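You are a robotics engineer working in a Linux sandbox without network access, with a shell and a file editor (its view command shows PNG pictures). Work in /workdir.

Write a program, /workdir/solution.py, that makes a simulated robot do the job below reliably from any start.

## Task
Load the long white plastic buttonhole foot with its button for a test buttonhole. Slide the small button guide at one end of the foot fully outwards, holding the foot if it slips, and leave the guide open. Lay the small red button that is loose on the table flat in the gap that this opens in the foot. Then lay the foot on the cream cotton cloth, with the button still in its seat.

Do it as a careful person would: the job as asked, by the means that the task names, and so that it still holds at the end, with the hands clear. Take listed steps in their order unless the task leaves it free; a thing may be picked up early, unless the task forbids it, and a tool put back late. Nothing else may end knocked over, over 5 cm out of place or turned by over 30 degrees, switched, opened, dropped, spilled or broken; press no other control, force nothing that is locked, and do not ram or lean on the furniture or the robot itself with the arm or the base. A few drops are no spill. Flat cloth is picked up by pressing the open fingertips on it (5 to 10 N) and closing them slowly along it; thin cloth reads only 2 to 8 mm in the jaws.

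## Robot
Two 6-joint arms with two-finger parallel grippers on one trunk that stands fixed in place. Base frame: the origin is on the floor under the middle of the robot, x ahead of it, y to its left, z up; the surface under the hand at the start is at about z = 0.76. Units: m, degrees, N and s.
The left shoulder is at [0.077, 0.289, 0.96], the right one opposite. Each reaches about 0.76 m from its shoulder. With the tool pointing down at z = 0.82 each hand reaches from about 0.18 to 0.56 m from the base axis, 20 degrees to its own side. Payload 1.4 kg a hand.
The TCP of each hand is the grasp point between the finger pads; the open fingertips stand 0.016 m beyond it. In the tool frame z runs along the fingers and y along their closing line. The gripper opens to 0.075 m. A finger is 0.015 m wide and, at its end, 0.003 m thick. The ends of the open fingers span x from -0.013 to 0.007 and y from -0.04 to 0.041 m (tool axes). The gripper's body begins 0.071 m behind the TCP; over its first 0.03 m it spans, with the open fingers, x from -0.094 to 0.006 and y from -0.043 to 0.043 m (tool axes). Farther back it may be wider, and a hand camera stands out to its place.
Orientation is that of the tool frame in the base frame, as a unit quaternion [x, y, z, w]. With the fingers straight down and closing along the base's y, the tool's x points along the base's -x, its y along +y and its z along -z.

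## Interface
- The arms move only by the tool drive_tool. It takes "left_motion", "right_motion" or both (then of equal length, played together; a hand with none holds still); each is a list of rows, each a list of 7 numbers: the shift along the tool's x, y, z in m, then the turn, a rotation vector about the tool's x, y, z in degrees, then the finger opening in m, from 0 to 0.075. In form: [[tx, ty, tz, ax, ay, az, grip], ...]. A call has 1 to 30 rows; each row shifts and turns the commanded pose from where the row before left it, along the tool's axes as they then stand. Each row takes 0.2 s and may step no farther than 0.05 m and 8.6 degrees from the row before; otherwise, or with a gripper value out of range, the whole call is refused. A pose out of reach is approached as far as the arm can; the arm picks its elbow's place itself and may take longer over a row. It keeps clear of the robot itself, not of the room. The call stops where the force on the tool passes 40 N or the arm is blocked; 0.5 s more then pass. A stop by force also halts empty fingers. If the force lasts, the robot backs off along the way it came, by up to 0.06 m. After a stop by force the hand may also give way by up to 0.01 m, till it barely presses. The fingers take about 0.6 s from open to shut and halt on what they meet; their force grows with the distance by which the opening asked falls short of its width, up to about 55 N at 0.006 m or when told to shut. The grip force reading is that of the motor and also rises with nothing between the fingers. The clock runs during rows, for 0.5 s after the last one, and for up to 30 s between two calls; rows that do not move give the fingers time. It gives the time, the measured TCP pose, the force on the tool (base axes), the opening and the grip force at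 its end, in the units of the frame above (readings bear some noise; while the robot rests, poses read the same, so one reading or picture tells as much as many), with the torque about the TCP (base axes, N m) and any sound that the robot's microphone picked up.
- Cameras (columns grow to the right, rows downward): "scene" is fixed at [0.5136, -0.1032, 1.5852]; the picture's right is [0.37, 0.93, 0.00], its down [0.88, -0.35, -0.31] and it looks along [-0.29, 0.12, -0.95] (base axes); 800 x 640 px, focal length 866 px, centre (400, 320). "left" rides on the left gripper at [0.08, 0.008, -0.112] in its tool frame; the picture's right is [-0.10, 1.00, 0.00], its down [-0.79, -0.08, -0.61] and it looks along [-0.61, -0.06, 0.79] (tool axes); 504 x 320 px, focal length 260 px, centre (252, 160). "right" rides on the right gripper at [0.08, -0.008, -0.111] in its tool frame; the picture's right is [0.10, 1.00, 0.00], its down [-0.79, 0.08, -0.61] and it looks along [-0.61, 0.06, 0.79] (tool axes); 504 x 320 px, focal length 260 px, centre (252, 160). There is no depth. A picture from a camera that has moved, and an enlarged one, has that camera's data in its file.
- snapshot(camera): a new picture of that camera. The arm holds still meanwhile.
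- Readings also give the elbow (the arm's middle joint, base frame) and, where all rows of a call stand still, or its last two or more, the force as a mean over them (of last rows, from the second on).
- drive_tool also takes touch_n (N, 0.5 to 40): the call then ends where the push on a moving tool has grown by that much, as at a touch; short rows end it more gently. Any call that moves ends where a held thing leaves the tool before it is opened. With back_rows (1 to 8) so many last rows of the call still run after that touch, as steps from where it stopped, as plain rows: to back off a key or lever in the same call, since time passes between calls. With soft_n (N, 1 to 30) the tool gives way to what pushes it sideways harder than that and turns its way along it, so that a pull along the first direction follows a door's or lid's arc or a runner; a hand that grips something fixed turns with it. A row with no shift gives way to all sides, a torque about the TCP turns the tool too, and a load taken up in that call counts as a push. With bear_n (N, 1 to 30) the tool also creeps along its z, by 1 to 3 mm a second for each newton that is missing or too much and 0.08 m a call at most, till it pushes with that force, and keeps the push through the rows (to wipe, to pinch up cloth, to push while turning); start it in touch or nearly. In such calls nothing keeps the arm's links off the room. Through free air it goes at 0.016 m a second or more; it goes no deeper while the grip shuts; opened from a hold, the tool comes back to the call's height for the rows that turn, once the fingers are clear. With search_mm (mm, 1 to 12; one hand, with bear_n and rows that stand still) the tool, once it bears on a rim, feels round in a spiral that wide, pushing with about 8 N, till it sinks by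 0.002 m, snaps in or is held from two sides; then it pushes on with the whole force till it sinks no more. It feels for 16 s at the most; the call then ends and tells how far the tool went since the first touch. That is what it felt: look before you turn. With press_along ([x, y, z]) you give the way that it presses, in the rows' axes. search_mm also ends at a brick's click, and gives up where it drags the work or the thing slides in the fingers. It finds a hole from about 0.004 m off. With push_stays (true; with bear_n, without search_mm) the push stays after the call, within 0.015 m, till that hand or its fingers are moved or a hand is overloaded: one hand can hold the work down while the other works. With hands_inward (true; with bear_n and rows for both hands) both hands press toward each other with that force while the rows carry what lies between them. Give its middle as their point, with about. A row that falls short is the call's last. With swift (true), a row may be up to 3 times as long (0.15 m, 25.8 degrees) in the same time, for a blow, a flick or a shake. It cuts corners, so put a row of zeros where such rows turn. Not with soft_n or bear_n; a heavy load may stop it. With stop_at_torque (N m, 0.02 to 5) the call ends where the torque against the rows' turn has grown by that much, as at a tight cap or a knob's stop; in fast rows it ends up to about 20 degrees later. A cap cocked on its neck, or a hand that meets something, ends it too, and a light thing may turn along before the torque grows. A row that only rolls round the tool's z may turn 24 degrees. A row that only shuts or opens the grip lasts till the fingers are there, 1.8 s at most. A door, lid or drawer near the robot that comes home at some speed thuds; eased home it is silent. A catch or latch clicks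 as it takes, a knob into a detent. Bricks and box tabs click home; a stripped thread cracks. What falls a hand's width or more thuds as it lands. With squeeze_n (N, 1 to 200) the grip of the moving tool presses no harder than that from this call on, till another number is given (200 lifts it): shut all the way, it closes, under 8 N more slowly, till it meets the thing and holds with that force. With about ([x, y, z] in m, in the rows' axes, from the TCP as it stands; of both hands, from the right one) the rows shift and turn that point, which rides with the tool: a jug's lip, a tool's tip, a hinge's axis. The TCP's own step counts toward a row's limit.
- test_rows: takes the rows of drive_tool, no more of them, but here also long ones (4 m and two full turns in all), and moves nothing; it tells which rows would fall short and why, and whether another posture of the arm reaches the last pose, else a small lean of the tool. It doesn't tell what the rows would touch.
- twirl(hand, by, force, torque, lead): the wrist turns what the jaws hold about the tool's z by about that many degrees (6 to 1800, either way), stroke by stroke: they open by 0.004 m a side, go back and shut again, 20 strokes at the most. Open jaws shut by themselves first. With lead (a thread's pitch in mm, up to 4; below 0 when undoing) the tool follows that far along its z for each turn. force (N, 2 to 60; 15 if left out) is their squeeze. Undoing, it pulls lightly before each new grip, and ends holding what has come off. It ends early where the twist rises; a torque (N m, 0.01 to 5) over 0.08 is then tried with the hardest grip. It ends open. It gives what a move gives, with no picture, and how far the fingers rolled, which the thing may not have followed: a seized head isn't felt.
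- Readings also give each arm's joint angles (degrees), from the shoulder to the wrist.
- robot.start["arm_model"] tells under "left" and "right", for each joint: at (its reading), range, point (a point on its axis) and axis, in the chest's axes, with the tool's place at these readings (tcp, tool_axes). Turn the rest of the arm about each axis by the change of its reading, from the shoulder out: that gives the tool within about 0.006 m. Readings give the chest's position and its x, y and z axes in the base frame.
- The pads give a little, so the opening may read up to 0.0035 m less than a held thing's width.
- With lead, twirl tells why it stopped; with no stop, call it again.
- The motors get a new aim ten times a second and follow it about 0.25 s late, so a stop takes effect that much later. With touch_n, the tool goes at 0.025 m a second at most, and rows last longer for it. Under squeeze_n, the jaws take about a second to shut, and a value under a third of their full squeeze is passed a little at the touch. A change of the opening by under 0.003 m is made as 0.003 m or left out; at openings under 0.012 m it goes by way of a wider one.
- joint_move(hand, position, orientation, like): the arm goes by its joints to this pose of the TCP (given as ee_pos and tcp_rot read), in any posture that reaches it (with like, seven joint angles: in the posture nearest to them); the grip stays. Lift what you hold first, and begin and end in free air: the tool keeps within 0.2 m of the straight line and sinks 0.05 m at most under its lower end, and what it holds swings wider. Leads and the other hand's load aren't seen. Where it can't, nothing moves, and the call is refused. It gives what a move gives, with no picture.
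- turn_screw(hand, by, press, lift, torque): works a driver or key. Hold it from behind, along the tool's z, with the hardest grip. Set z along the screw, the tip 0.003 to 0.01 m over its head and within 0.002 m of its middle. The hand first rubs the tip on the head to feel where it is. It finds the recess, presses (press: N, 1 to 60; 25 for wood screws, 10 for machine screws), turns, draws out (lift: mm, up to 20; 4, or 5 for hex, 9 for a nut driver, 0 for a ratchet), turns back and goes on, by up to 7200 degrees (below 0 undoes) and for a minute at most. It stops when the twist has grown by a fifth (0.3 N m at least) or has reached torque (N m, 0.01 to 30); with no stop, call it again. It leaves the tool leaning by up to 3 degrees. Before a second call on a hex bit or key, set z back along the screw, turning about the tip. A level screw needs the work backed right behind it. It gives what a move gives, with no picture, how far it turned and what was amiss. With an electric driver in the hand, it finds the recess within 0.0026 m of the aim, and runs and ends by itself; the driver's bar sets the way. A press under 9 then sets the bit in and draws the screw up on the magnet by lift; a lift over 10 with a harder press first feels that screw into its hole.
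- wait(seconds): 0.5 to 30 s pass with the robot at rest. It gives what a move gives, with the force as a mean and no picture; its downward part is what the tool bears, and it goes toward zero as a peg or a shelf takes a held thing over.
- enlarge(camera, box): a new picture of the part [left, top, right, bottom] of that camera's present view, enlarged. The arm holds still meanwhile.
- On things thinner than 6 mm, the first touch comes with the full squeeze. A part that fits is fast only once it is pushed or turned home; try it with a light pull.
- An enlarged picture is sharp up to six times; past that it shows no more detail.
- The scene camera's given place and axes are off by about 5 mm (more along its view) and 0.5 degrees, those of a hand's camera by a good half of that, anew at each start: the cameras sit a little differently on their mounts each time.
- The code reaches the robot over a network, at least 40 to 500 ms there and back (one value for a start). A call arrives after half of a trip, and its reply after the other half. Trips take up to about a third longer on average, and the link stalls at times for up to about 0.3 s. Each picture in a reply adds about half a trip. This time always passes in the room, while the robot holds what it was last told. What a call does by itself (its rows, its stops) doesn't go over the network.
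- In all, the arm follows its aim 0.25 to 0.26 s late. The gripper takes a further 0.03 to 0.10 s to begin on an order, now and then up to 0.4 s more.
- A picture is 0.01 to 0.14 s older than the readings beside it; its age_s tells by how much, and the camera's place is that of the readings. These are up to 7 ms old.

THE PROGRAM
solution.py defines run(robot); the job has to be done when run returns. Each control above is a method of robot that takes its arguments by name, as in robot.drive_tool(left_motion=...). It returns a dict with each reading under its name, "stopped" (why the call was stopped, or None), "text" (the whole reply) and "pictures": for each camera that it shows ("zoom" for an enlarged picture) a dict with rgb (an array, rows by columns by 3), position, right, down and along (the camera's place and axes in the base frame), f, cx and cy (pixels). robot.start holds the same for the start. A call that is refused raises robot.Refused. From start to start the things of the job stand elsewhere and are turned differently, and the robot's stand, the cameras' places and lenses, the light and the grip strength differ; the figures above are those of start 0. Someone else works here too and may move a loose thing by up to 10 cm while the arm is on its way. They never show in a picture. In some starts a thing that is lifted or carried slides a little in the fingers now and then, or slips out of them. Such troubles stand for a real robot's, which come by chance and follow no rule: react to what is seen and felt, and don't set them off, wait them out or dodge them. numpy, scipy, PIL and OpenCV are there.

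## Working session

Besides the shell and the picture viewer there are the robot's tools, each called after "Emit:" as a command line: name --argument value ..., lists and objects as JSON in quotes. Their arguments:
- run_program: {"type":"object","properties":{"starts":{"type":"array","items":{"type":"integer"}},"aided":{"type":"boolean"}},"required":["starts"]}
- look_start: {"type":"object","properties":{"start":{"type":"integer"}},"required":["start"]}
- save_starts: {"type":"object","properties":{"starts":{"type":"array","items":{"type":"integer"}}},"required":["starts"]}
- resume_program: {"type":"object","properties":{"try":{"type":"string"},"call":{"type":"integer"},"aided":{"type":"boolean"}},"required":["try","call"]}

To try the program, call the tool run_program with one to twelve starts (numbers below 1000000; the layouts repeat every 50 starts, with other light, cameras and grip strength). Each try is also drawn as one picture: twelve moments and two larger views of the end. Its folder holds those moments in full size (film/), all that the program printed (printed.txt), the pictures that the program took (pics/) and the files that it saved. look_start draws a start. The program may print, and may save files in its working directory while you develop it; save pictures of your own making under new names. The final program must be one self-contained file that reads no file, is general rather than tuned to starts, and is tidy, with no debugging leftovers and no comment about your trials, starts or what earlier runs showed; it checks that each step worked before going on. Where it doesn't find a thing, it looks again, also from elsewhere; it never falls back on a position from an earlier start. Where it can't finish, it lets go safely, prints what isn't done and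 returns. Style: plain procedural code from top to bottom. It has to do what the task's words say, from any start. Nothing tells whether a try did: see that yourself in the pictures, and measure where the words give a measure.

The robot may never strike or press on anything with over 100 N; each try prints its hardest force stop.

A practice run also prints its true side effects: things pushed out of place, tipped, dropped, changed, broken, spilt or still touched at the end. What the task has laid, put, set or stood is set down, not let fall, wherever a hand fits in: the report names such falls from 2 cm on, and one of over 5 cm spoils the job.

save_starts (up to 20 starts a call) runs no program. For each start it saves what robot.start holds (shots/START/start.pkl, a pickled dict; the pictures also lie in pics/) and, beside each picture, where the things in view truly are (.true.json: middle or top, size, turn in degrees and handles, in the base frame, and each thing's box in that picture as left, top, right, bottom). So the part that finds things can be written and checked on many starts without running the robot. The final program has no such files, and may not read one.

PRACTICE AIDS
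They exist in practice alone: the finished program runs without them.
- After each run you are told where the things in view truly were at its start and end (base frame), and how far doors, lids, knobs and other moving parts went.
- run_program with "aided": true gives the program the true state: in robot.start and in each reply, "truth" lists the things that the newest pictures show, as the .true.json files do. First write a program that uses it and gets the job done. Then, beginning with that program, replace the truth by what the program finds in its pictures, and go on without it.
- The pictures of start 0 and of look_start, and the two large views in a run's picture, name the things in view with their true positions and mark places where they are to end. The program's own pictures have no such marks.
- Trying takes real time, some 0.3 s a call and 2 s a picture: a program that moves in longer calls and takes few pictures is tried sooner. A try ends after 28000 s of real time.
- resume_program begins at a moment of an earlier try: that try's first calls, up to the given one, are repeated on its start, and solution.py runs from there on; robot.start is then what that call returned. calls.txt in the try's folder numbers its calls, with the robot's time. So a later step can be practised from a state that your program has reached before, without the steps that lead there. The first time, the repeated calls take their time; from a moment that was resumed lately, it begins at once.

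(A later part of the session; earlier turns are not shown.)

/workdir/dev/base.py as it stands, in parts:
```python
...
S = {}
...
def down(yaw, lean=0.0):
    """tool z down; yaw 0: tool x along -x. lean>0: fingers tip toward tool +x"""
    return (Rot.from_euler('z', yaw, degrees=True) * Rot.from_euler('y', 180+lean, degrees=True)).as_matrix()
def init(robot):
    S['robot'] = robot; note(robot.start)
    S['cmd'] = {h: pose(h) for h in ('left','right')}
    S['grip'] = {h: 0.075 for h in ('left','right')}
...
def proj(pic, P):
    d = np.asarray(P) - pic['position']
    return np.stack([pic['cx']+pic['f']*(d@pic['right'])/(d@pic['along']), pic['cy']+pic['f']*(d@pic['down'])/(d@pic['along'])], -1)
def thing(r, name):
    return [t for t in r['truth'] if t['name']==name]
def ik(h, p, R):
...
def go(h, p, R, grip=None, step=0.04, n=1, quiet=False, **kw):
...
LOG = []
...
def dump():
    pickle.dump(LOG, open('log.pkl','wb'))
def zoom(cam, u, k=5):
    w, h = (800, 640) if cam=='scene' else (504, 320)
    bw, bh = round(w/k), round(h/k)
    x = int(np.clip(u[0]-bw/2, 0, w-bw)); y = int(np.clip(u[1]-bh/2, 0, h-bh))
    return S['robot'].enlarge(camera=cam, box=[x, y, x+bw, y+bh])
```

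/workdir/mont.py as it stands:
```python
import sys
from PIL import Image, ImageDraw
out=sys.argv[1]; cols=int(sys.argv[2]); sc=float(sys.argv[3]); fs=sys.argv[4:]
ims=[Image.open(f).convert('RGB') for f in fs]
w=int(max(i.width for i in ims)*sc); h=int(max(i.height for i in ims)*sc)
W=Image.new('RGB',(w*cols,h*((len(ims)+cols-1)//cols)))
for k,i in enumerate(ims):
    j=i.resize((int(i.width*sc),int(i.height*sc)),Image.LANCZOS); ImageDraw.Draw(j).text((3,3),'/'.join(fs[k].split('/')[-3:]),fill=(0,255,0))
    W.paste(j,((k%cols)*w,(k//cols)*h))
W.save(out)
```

Emit:
run_program --starts '[1]' --aided true

```text
start 1: the program ran to its end; ended at 59 s after 46 calls; force stops 0; side effects: none; picture: runs/004_start1/film.png
truly, at the start (base frame, m): button guide plate middle [0.409, -0.024, 0.763], slid to 0.012 (shut 0.012, open 0.028); small button middle [0.364, 0.129, 0.761], turned -89.0 degrees; button seat top [0.414, -0.032, 0.763], turned -144.0 degrees; white buttonhole foot middle [0.377, 0.022, 0.764], turned -144.0 degrees; cotton sample piece middle [0.52, -0.018, 0.76], its own corners [[0.441, 0.047, 0.761], [0.447, -0.081, 0.76], [0.594, -0.08, 0.761], [0.588, 0.047, 0.76]], 100% lying open; buttonhole foot carriage middle [0.36, 0.041, 0.762], slid to -0.0 (shut 0.0, open 0.034); small button middle [0.46, -0.122, 0.761], turned -27.0 degrees; lint brush middle [0.449, 0.258, 0.763], turned -78.0 degrees; cloth offcut middle [0.489, 0.167, 0.761], its own corners [[0.448, 0.193, 0.76], [0.48, 0.13, 0.76], [0.529, 0.142, 0.76], [0.497, 0.205, 0.76]], 100% lying open; zigzag presser foot middle [0.514, -0.215, 0.763], turned -90.0 degrees; spare bobbin middle [0.525, -0.275, 0.766], turned -52.0 degrees; thimble middle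 [0.53, 0.265, 0.771], turned -90.0 degrees; tailors chalk middle [0.569, 0.122, 0.763], turned -64.0 degrees; large button middle [0.565, -0.115, 0.761], turned -77.0 degrees; thread tension dial middle [0.584, -0.387, 1.008], turned to 0.0 degrees (shut -50.0, open 50.0); bobbin cover latch middle [0.619, -0.321, 0.847], slid to -0.0 (shut 0.0, open 0.003)
truly, at the end (base frame, m): button guide plate middle [0.368, -0.028, 0.763], slid to 0.012 (shut 0.012, open 0.028); button seat top [0.376, -0.034, 0.763], turned -125.0 degrees; white buttonhole foot middle [0.324, 0.005, 0.764], turned -125.0 degrees; cotton sample piece middle [0.52, -0.018, 0.76], its own corners [[0.441, 0.047, 0.761], [0.447, -0.081, 0.76], [0.594, -0.08, 0.761], [0.588, 0.047, 0.76]], 100% lying open; buttonhole foot carriage middle [0.302, 0.018, 0.762], slid to 0.0 (shut 0.0, open 0.034); cloth offcut middle [0.489, 0.167, 0.761], its own corners [[0.448, 0.193, 0.76], [0.48, 0.13, 0.76], [0.529, 0.142, 0.76], [0.497, 0.205, 0.76]], 100% lying open; lint brush middle [0.449, 0.258, 0.763], turned -78.0 degrees; tailors chalk middle [0.569, 0.122, 0.763], turned -64.0 degrees; small button middle [0.46, -0.122, 0.761], turned -27.0 degrees; thimble middle [0.53, 0.265, 0.771], turned -90.0 degrees; large button middle [0.565, -0.115, 0.761], turned -77.0 degrees; small button middle [0.641, 0.165, 0.765], turned -11.0 degrees; large button middle [0.644, 0.201, 0.765], turned -55.0 degrees; small button middle [0.661, 0.194, 0.765], turned -51.0 degrees; zigzag presser foot middle [0.514, -0.215, 0.763], turned -90.0 degrees; large button middle [0.664, 0.212, 0.765], turned -31.0 degrees
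truly, parts that move: button guide plate slides from 12 (shut) to 28 (open) mm: 12 at the start, 12 to 12 on the way, 12 at the end; buttonhole foot carriage slides from 0 (shut) to 34 (open) mm: -0 at the start, -0 to -0 on the way, 0 at the end; thread tension dial turns from -50 (shut) to 50 (open) degrees: 0 at the start, 0 to 0 on the way, 0 at the end; bobbin cover latch slides from 0 (shut) to 3 (open) mm: -0 at the start, -0 to -0 on the way, -0 at the end; accessory tray slides from 0 (shut) to 100 (open) mm: 0 at the start, 0 to 0 on the way, 0 at the end
0.5, -70.7, 90.4, 89.6]
left cmd [0.46  0.012 0.92 ] err [-2.6  3.8  0.1] [-0.1  0.9  0.3] None F [-2.3, 2.5, -1.2] gap 0.02 0.1 [35.2, 62.8, 0.0, 21.5, 86.3, 90.4, 5.6]
left cmd [0.46  0.012 0.82 ] err [-1.7  2.6  7. ] [-0.5 -0.2  0.3] None F [-7.6, 4.4, -0.1] gap 0.0748 0.1 [35.4, 56.4, 0.0, 55.3, 58.0, 90.7, 5.7]
left cmd [0.46  0.012 0.82 ] err [-2.6  3.4  5.9] [-0.3 -0.   0.3] None F [-8.5, 6.3, -0.3] gap 0.0748 0.0 [35.4, 56.4, 0.0, 55.5, 58.0, 90.7, 5.7]
left cmd [0.46  0.012 0.82 ] err [-2.6  3.3  5.9] [-0.3 -0.   0.1] None F [-6.8, 4.9, -0.3] gap 0.0397 0.1 [35.4, 56.4, 0.0, 55.5, 57.9, 90.8, 5.4]
left cmd [0.46  0.012 0.82 ] err [-2.5  3.3  5.9] [-0.3 -0.   0.1] None F [-5.6, 5.7, -0.3] gap 0.0397 0.0 [35.4, 56.4, 0.0, 55.5, 57.9, 90.8, 5.4]
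left cmd [0.46  0.012 0.82 ] err [-1.2  2.7  6. ] [-0.5 -0.4  0.2] None F [-1.8, 0.3, 0.6] gap 0.0197 0.0 [35.3, 56.4, 0.0, 55.6, 57.5, 90.7, 5.5]
left cmd [0.46  0.012 0.82 ] err [-1.2  2.7  6. ] [-0.5 -0.4  0.2] None F [-0.1, 1.4, 1.0] gap 0.0197 0.0 [35.3, 56.4, 0.0, 55.6, 57.5, 90.7, 5.5]
left cmd [0.46  0.012 0.82 ] err [-1.4  2.7  5. ] [-0.3 -0.1  0.2] None F [-5.1, 4.9, 0.7] gap 0.0 38.9 [35.4, 56.7, 0.0, 55.2, 57.8, 90.8, 5.5]
left cmd [0.46  0.012 0.82 ] err [-1.4  2.6  5. ] [-0.3 -0.1  0.2] None F [-7.3, 3.2, -0.2] gap 0.0 39.3 [35.4, 56.7, 0.0, 55.2, 57.8, 90.8, 5.5]
left cmd [0.3  0.05 0.95] err [ 3.8  0.8 -4. ] [ 0.2 -0.3  0. ] None F [5.5, -3.9, 1.8] gap 0.0751 0.1 [41.0, 24.2, 0.0, 82.7, 72.9, 90.3, 41.0]
left cmd [0.3  0.05 0.88] err [1.4 1.5 2.8] [-0.3 -0.9 -0. ] None F [0.0, 0.0, 2.3] gap 0.0751 0.2 [41.2, 25.6, 0.0, 95.4, 58.2, 90.3, 41.2]
left cmd [0.35 0.   0.86] err [2.8 2.4 3.5] [-0.2 -0.7 -0. ] None F [-5.4, 5.5, -0.7] gap 0.0751 0.0 [41.6, 42.8, 0.0, 72.3, 64.3, 90.3, 41.6]
left cmd [0.35 0.05 0.86] err [-0.3 -1.2 -3.1] [0.6 0.3 0.3] None F [2.9, -3.1, -0.5] gap 0.0751 0.0 [40.9, 39.2, 0.0, 80.1, 61.2, 90.1, 1.2]
left cmd [0.35 0.05 0.86] err [-1.   0.5 -3.6] [ 0.5  0.6 -0.6] None F [3.9, -3.7, -0.9] gap 0.0751 0.2 [34.5, 31.7, 0.0, 92.6, 56.6, 90.1, 73.9]
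left cmd [0.35 0.05 0.86] err [ 1.2  1.4 -3. ] [0.3 0.2 0.6] None F [4.1, -3.1, -0.2] gap 0.0751 0.0 [45.1, 35.8, 0.0, 85.7, 58.8, 90.0, -44.3]
left cmd [0.35 0.05 0.86] err [-1.2 -0.6 -2.3] [ 0.3  0.5 -0.5] None F [3.9, -2.8, -0.5] gap 0.0751 0.0 [41.8, 17.7, 0.0, 113.5, 24.7, 94.6, 10.2]
left cmd [0.3  0.1  0.86] err [-0.6  1.5  0.3] [ 0.1 -0.6 -0.1] None F [-6.7, 3.9, -0.1] gap 0.0751 0.1 [37.5, 41.4, 0.0, 82.4, 75.7, 87.8, 7.2]
```

```bash
cd /workdir/runs/004_start1; ls . pics | tr '\n' ' '; head -12 printed.txt | cut -c1-200; cd pics; python3 /workdir/mont.py /workdir/pics/a.png 2 1 $(ls *zoom.png | head -4);  python3 /workdir/mont.py /workdir/pics/b.png 2 1.5 $(ls *zoom.png | tail -4)
```

```text
.: calls.txt film film.png log.pkl pics printed.txt solution.py  pics: 000_left.json 000_left.png 000_right.json 000_right.png 000_scene.json 000_scene.png 005_zoom.json 005_zoom.png 008_zoom.json 008_zoom.png 012_zoom.json 012_zoom.png 016_zoom.json 016_zoom.png 021_left.json 021_left.png 022_zoom.json 022_zoom.png 026_left.json 026_left.png 027_zoom.json 027_zoom.png 030_left.json 030_left.png 031_zoom.json 031_zoom.png 035_left.json 035_left.png 036_zoom.json 036_zoom.png 038_left.json 038_left.png 041_left.json 041_left.png 043_left.json 043_left.png 045_left.json 045_left.png 048_left.json 048_left.png 050_left.json 050_left.png 053_left.json 053_left.png 055_left.json 055_left.png right cmd [ 0.2  -0.4   0.95] err [-0.2 -0.5  4.6] [-0.6 -0.5 -0. ] None F [-1.1, 0.3, 1.5] gap 0.0751 0.1 [-32.4, -13.0, 0.0, 121.7, 70.5, 90.3, -12.3]
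[-41.8487  22.6406 128.7926 -61.4332   6.8487   0.    ]
left cmd [ 0.4685 -0.0392  0.9732] err [2.35 1.2  6.6 ] [-0.6  0.   0.4] None F [-2.1, 0.9, 3.6] gap 0.0 39.7 [41.6, 21.8, 0.0, 128.3, -60.4, 96.9, 0.4]
left cmd [ 0.4685 -0.0392  0.9732] err [2.15 1.1  6.6 ] [-0.6  0.   0.4] None F [-1.4, 0.1, 2.2] gap 0.0 39.3 [41.6, 21.8, 0.0, 128.3, -60.4, 97.0, 0.4]
[-41.8487  22.6406 128.7926 -61.4332   6.8487   0.    ]
left cmd [ 0.4685 -0.0392  0.9732] err [2.05 0.9  6.5 ] [-0.5 -0.   0.3] None F [-1.4, 0.2, 2.5] gap 0.02 0.1 [41.5, 21.8, 0.0, 128.3, -60.5, 96.7, 0.3]
left cmd [ 0.4685 -0.0392  0.9732] err [2.05 1.   6.4 ] [-0.4 -0.   0.2] None F [-1.1, -0.1, 1.9] gap 0.02 0.0 [41.5, 21.9, 0.0, 128.3, -60.5, 96.7, 0.3]
[-48.57    32.0967 128.2219 -70.3186  13.57    90.    ]
left cmd [ 0.4685 -0.0392  0.9732] err [1.05 0.6  3.9 ] [-0.5 -0.  -0.2] None F [-0.3, 0.6, 0.7] gap 0.02 0.0 [48.3, 31.4, 0.0, 128.2, -69.9, 103.1, -89.6]
left cmd [ 0.4685 -0.0392  0.9732] err [0.95 0.5  3.8 ] [-0.5 -0.  -0.2] None F [-0.1, 0.2, 1.4] gap 0.02 0.1 [48.3, 31.4, 0.0, 128.2, -69.9, 103.1, -89.6]
[-34.9335  30.7373 130.9521 -71.6895  -0.0665 -90.    ]
left cmd [ 0.4685 -0.0392  0.9732] err [ 0.85 -1.5   6.1 ] [ 0.1 -0.4  0.3] None F [-0.6, -0.8, 2.9] gap 0.02 0.2 [35.2, 29.9, 0.0, 130.5, -70.7, 90.4, 89.6]
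```

View /workdir/pics/a.png

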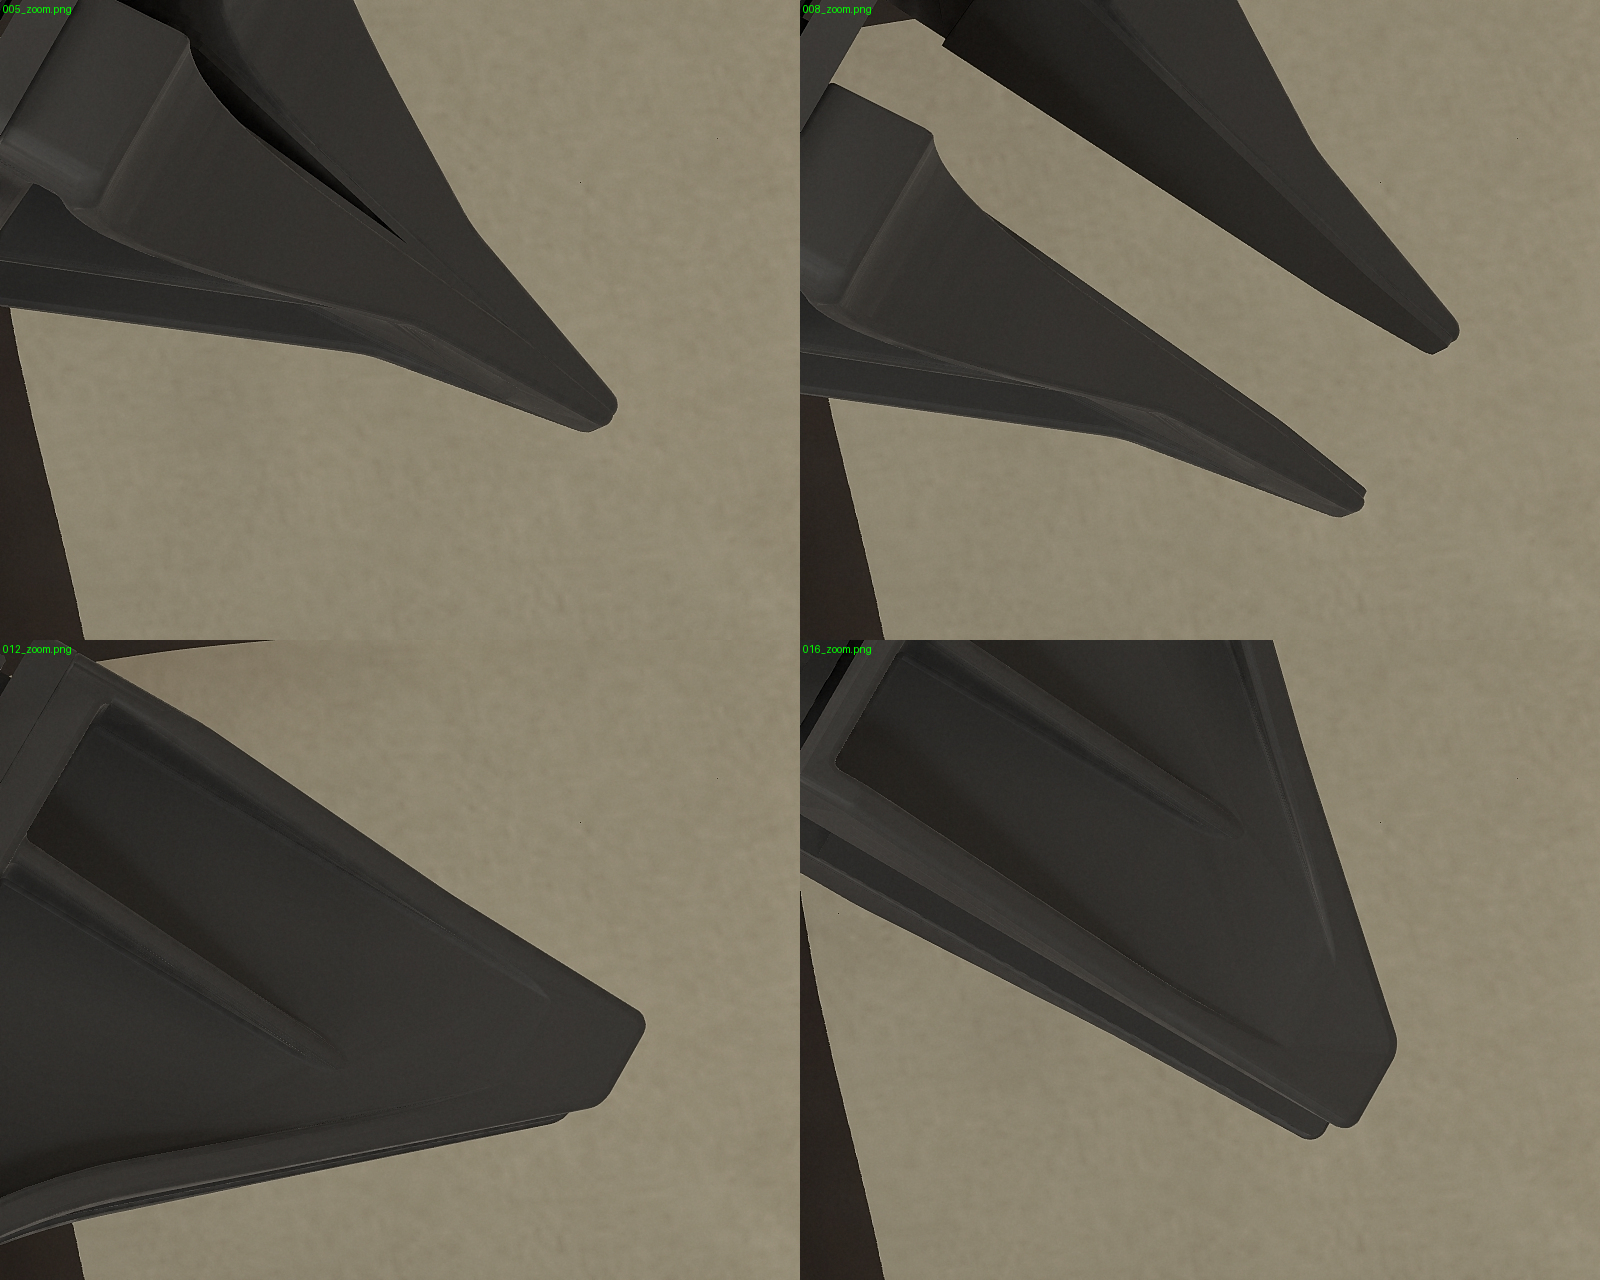

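View /workdir/pics/b.png

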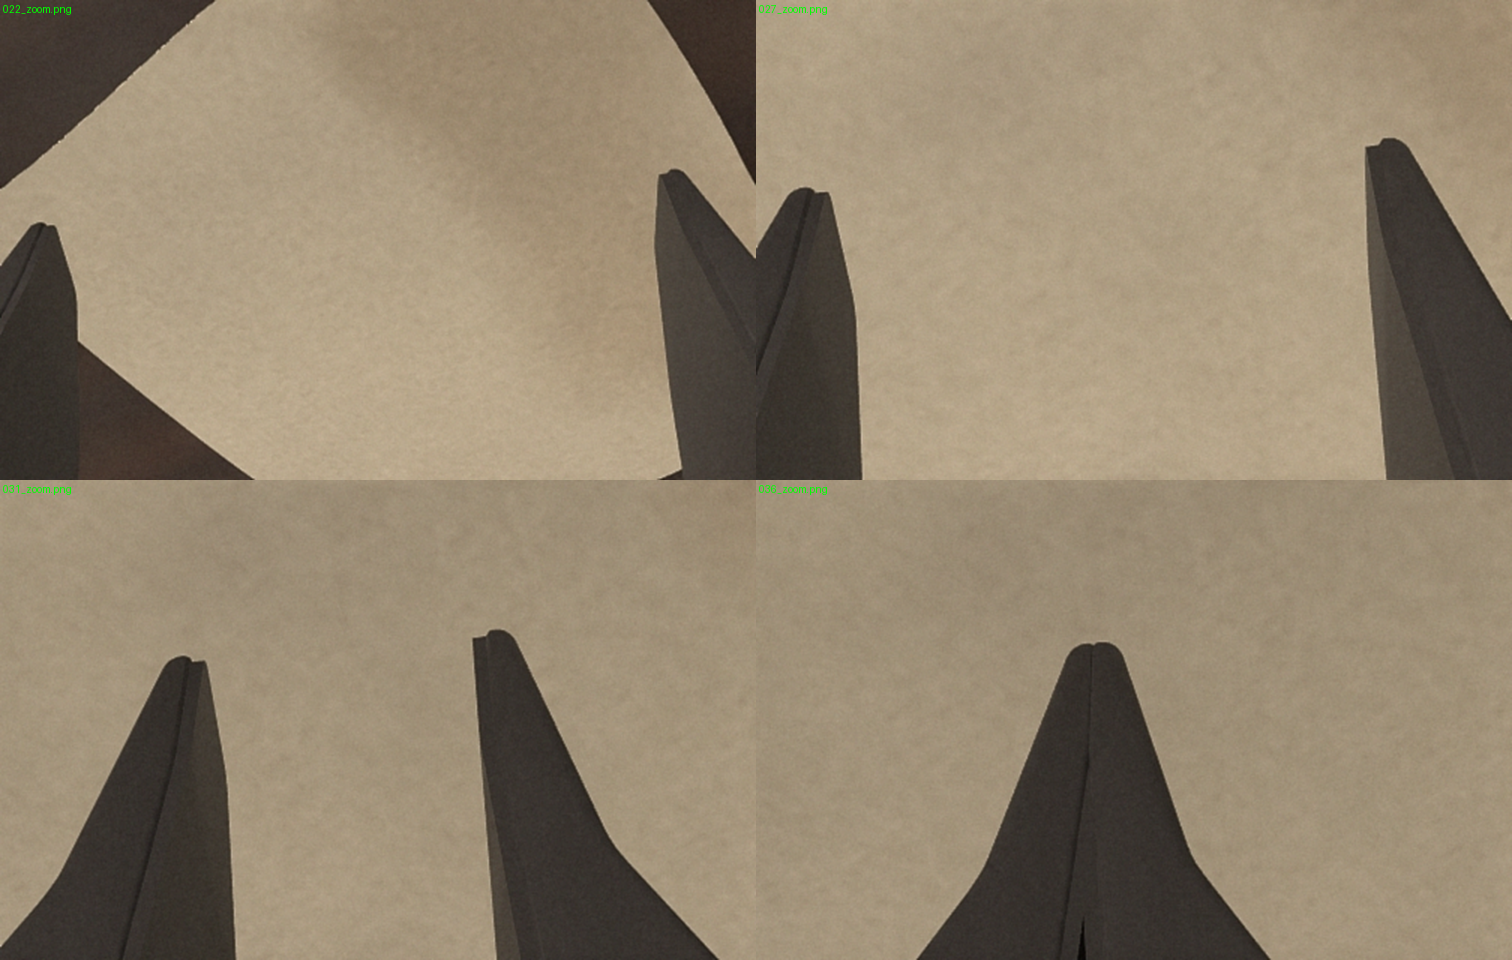

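```bash
cd /workdir; cat > dev/u.py <<'E'
exec(open('/workdir/dev/base.py').read())
import json
from PIL import Image
def loadpic(f):
    d=json.load(open(f.replace('.png','.json')))
    d={k:(np.array(v) if isinstance(v,list) else v) for k,v in d.items()}
    d['rgb']=np.array(Image.open(f).convert('RGB')); return d
def rectify(pic,o,ex,ey,xr,yr,res=0.1e-3,grid=0.005):
    xs=np.arange(xr[0],xr[1],res); ys=np.arange(yr[1],yr[0],-res)
    X,Y=np.meshgrid(xs,ys); P=np.array(o)+X[...,None]*np.array(ex)+Y[...,None]*np.array(ey)
    U=(proj(pic,P)-0.5).astype(np.float32)
    im=cv2.remap(pic['rgb'],U[...,0],U[...,1],cv2.INTER_CUBIC)
    if grid:
        ov=im.copy()
        for x in np.arange(np.ceil(xr[0]/grid)*grid,xr[1],grid):
            c=int(round((x-xr[0])/res)); cv2.line(ov,(c,0),(c,im.shape[0]),(0,160,255),1); cv2.putText(im,'%d'%round(x*1000),(c+2,12),0,0.4,(0,255,0))
        for y in np.arange(np.ceil(yr[0]/grid)*grid,yr[1],grid):
            c=int(round((yr[1]-y)/res)); cv2.line(ov,(0,c),(im.shape[1],c),(0,160,255),1); cv2.putText(im,'%d'%round(y*1000),(2,c-2),0,0.4,(0,255,0))
        im=cv2.addWeighted(im,0.7,ov,0.3,0)
    return im
E
cat > dev/t.py <<'E'
exec(open('/workdir/dev/u.py').read())
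L=dict(pickle.load(open('runs/004_start1/log.pkl','rb'))[:12])
ims=[]
for tag,ax in [('side0_0.0',1),('side0_0.02',1),('side90_0.02',0)]:
    r=L[tag]; p=np.array(r['left_ee_pos']); R=Rot.from_quat(r['left_tcp_rot']).as_matrix()
    pic=r['pictures']['zoom']; print(tag,R.T@(pic['position']-p))
    o=p+(R[:,1]*0.012*np.sign(R[2,1]) if ax==0 else 0)
    ims.append(rectify(pic,o,R[:,2],R[:,ax],(-0.03,0.03),(-0.03,0.03)))
Image.fromarray(np.hstack(ims)).save('pics/a.png')
pic=loadpic('runs/003_start0/pics/001_zoom.png')
a=np.radians(171.3); ex=np.array([-np.sin(a),np.cos(a),0]); ey=np.cross([0,0,1],ex)
ims=[rectify(pic,[0.358,-0.03,0.764],ex,ey,(-0.07,0.085),(-0.025,0.025),res=0.08e-3)]
pic=loadpic('runs/003_start0/pics/005_zoom.png')
ims+=[rectify(pic,[0.358,-0.03,0.764],ex,ey,(-0.07,0.085),(-0.025,0.025),res=0.08e-3)]
Image.fromarray(np.vstack(ims)).save('pics/b.png')
E
python3 dev/t.py
```

```text
Traceback (most recent call last):
  File "/workdir/dev/t.py", line 5, in <module>
    r=L[tag]; p=np.array(r['left_ee_pos']); R=Rot.from_quat(r['left_tcp_rot']).as_matrix()
                         ~^^^^^^^^^^^^^^^
KeyError: 'left_ee_pos'
```

View /workdir/pics/a.png

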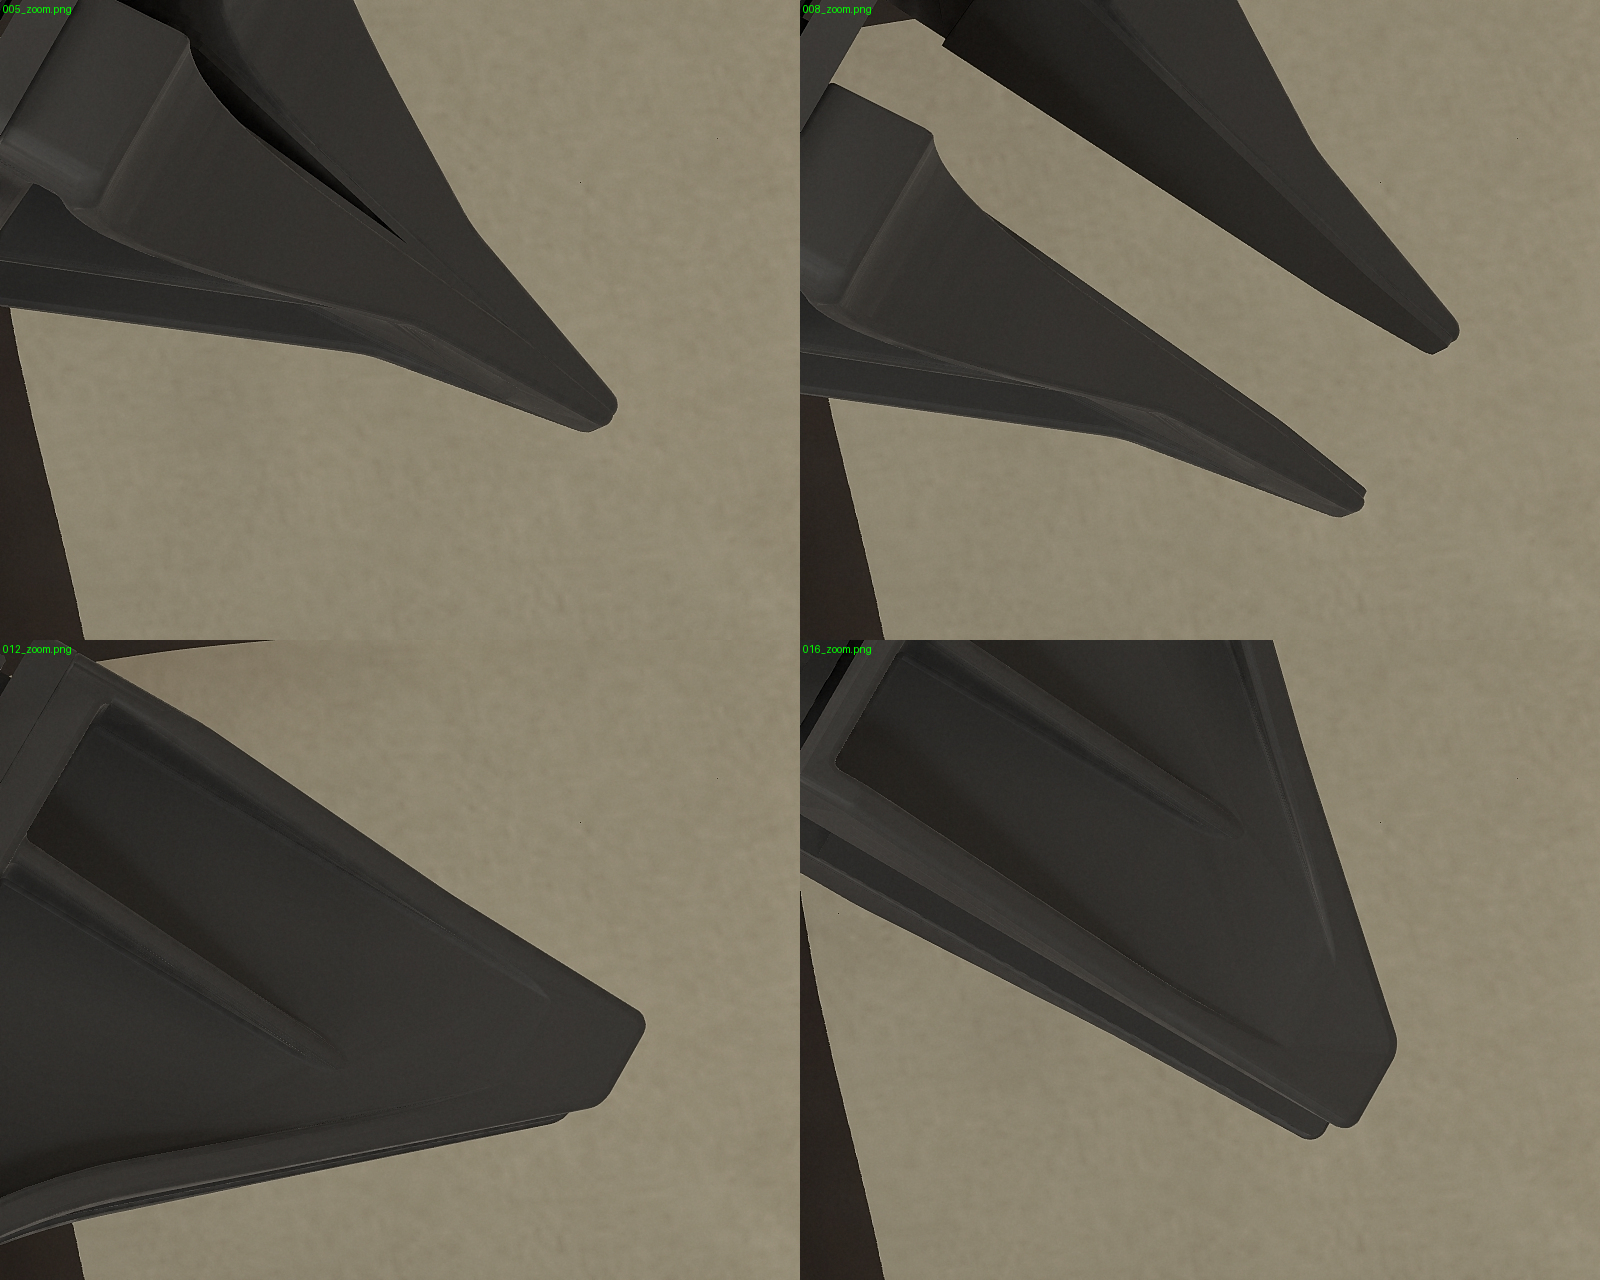

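View /workdir/pics/b.png

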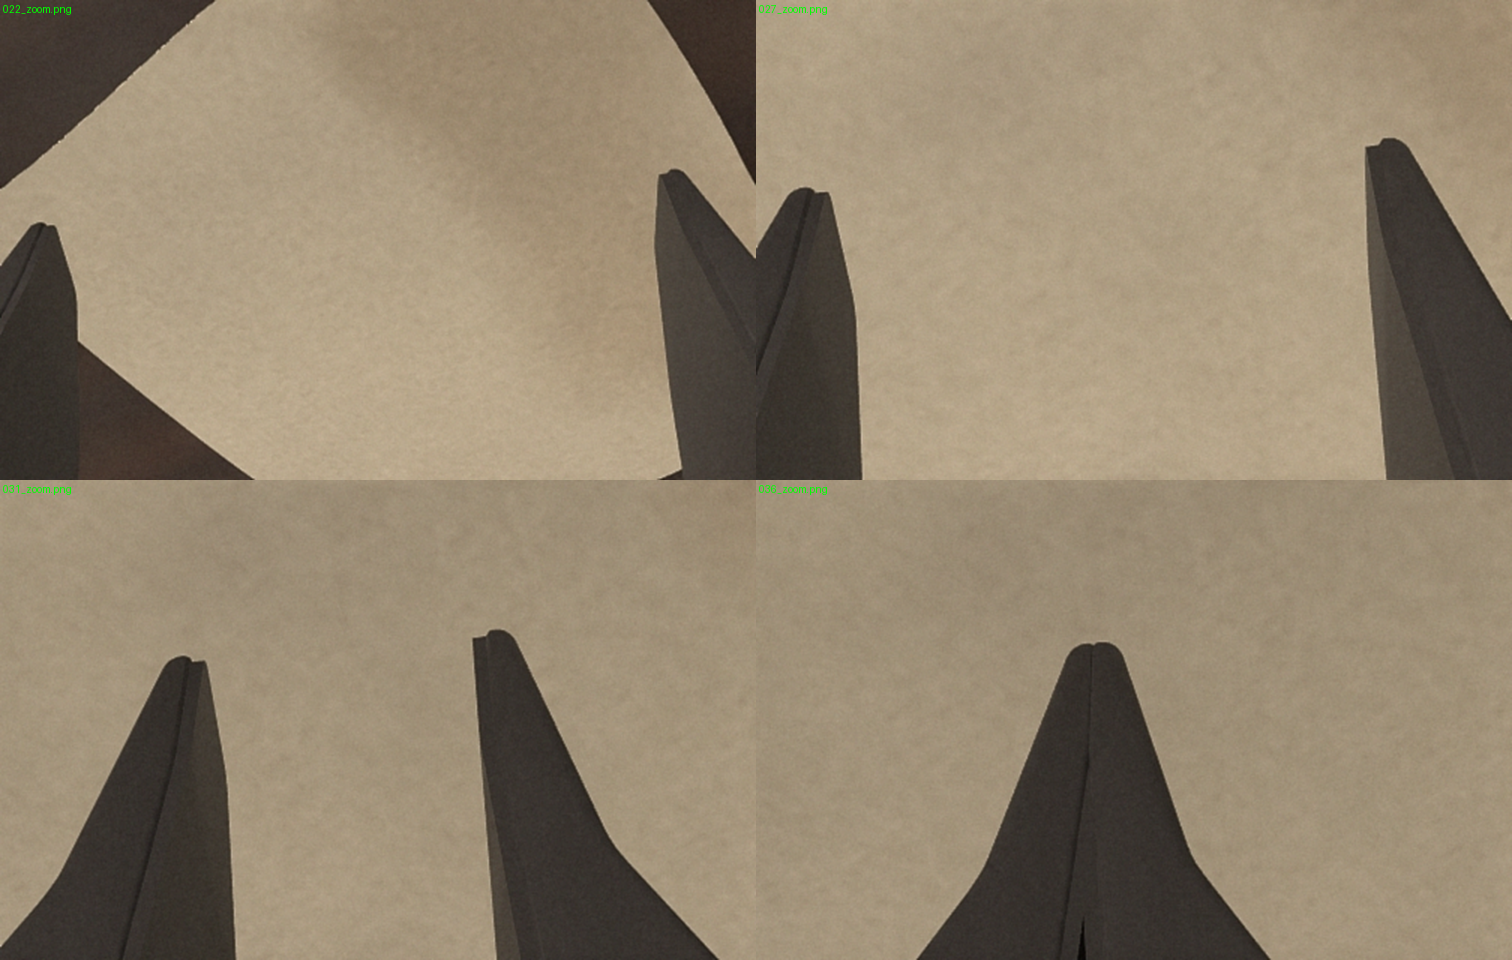

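```bash
cd /workdir; rm pics/a.png pics/b.png; cat > dev/t.py <<'E'
exec(open('/workdir/dev/u.py').read())
L=dict(pickle.load(open('runs/004_start1/log.pkl','rb'))[:12])
print(L['tips0.04'].keys(), L['tipsz0.04'].keys())
ims=[]
for tag,ax,roll in [('side0_0.0',1,0),('side0_0.02',1,0),('side90_0.02',0,90)]:
    r=L[tag]; p=np.array([0.470,-0.038,0.978]); R=down(-35,-90) @ Rot.from_euler('z', roll, degrees=True).as_matrix()
    pic=r['pictures']['zoom']; print(tag,R.T@(pic['position']-p))
    o=p+(R[:,1]*0.012*np.sign(R[2,1]) if ax==0 else 0)
    ims.append(rectify(pic,o,R[:,2],R[:,ax],(-0.02,0.025),(-0.025,0.02)))
Image.fromarray(np.hstack(ims)).save('pics/a.png')
pic=loadpic('runs/003_start0/pics/001_zoom.png')
a=np.radians(171.3); ex=np.array([-np.sin(a),np.cos(a),0]); ey=np.cross([0,0,1],ex)
ims=[rectify(pic,[0.358,-0.03,0.764],ex,ey,(-0.065,0.085),(-0.02,0.025),res=0.09e-3)]
pic=loadpic('runs/003_start0/pics/005_zoom.png')
ims+=[rectify(pic,[0.358,-0.03,0.764],ex,ey,(-0.065,0.085),(-0.02,0.025),res=0.09e-3)]
Image.fromarray(np.vstack(ims)).save('pics/b.png')
E
python3 dev/t.py
```

```text
dict_keys(['stopped', 'text', 'taken', 'truth', 'pictures']) dict_keys(['stopped', 'text', '4.99 times; it has an f, cx and cy of its own', 'truth', 'pictures'])
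side0_0.0 [-0.6348 -0.1427 -0.0908]
side0_0.02 [-0.6348 -0.1427 -0.0908]
side90_0.02 [-0.1427  0.6348 -0.0908]
```

View /workdir/pics/a.png

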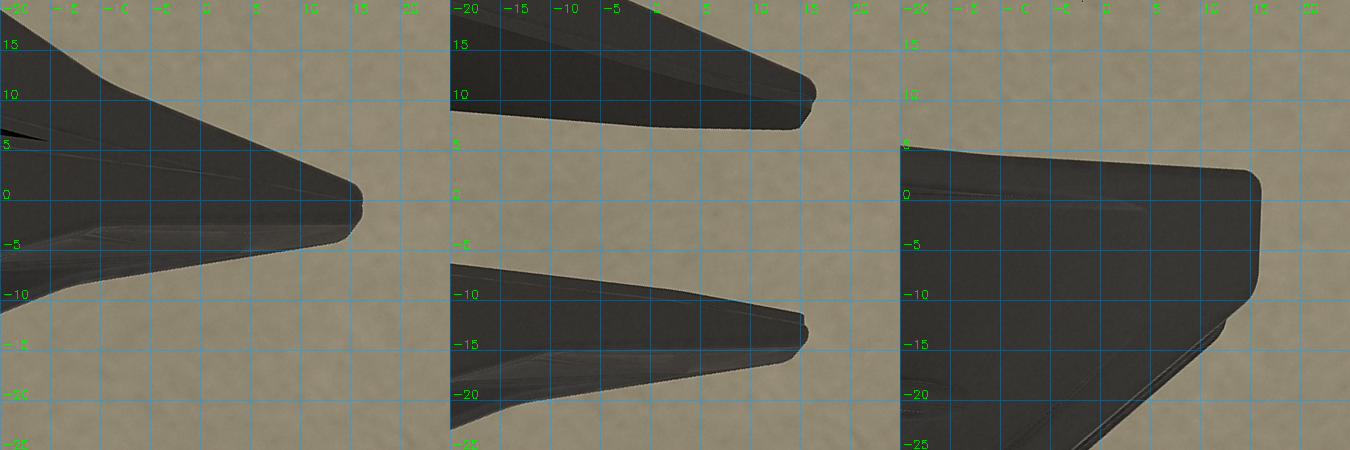

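View /workdir/pics/b.png

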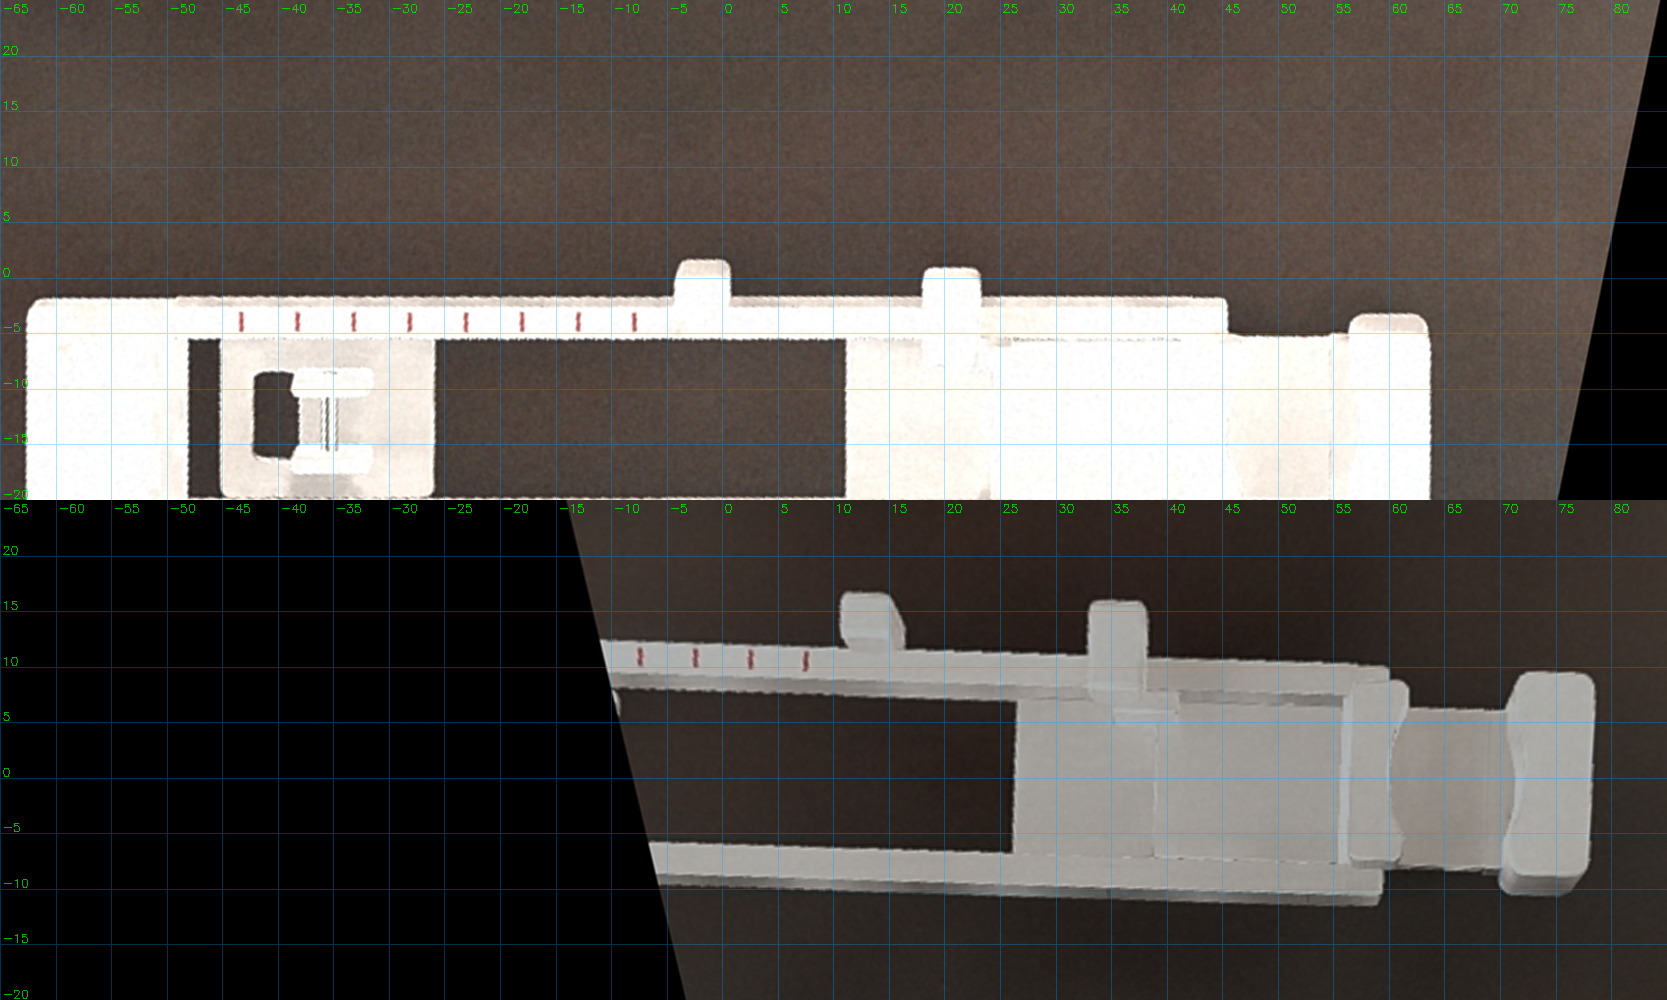

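```bash
cd /workdir; cat >> dev/base.py <<'E'
def keep(tag, r):
    d = dict(S['r']); d.update(r)
    LOG.append((tag, d))
    return r
def zoombox(cam, pic, P, margin=14, kmax=6):
    w, h = (800, 640) if cam=='scene' else (504, 320)
    U = proj(pic, P); lo = U.min(0)-margin; hi = U.max(0)+margin
    k = min(kmax, w/(hi[0]-lo[0]), h/(hi[1]-lo[1]))
    return zoom(cam, (lo+hi)/2, max(k,1.05))
E
cat > dev/e3.py <<'E'
def run(robot):
    init(robot)
    keep('start', robot.start)
    r = robot.start
    go('right', [0.2,-0.4,0.95], down(-20))
    for yaw, lean, off, z in [(0,0,0.04,0.80),(0,-35,0.03,0.785),(-40,0,0.05,0.82),(-90,0,0.07,0.81),(-90,-30,0.07,0.79),(60,0,0.06,0.82),(60,-30,0.06,0.79),(-140,-25,0.05,0.79),(-140,0,0.05,0.81),(-20,20,0.03,0.80)]:
        f = thing(r, 'white buttonhole foot')[0]; g = thing(r, 'button guide plate')[0]
        c = np.array(f['centre']); ax = np.array(g['axis'])
        R = down(yaw, lean)
        p = c + ax*0.01 - down(yaw)[:,0]*off; p[2] = z
        q = ik('left', p, R); print(q)
        if q is None or q[2] < 28 or abs(q[5]) > 116: continue
        go('left', p+[0,0,0.03], R); go('left', p, R)
        r = keep('view', robot.snapshot(camera='left'))
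        pic = r['pictures']['left']
        keep('zoom', zoombox('left', pic, [c-ax*0.055, c+ax*0.075], 22))
        keep('zoom2', zoom('left', proj(pic, c+ax*0.05), 4))
    dump()
E
cat dev/base.py dev/e3.py > solution.py
```

```text
(no output)
```

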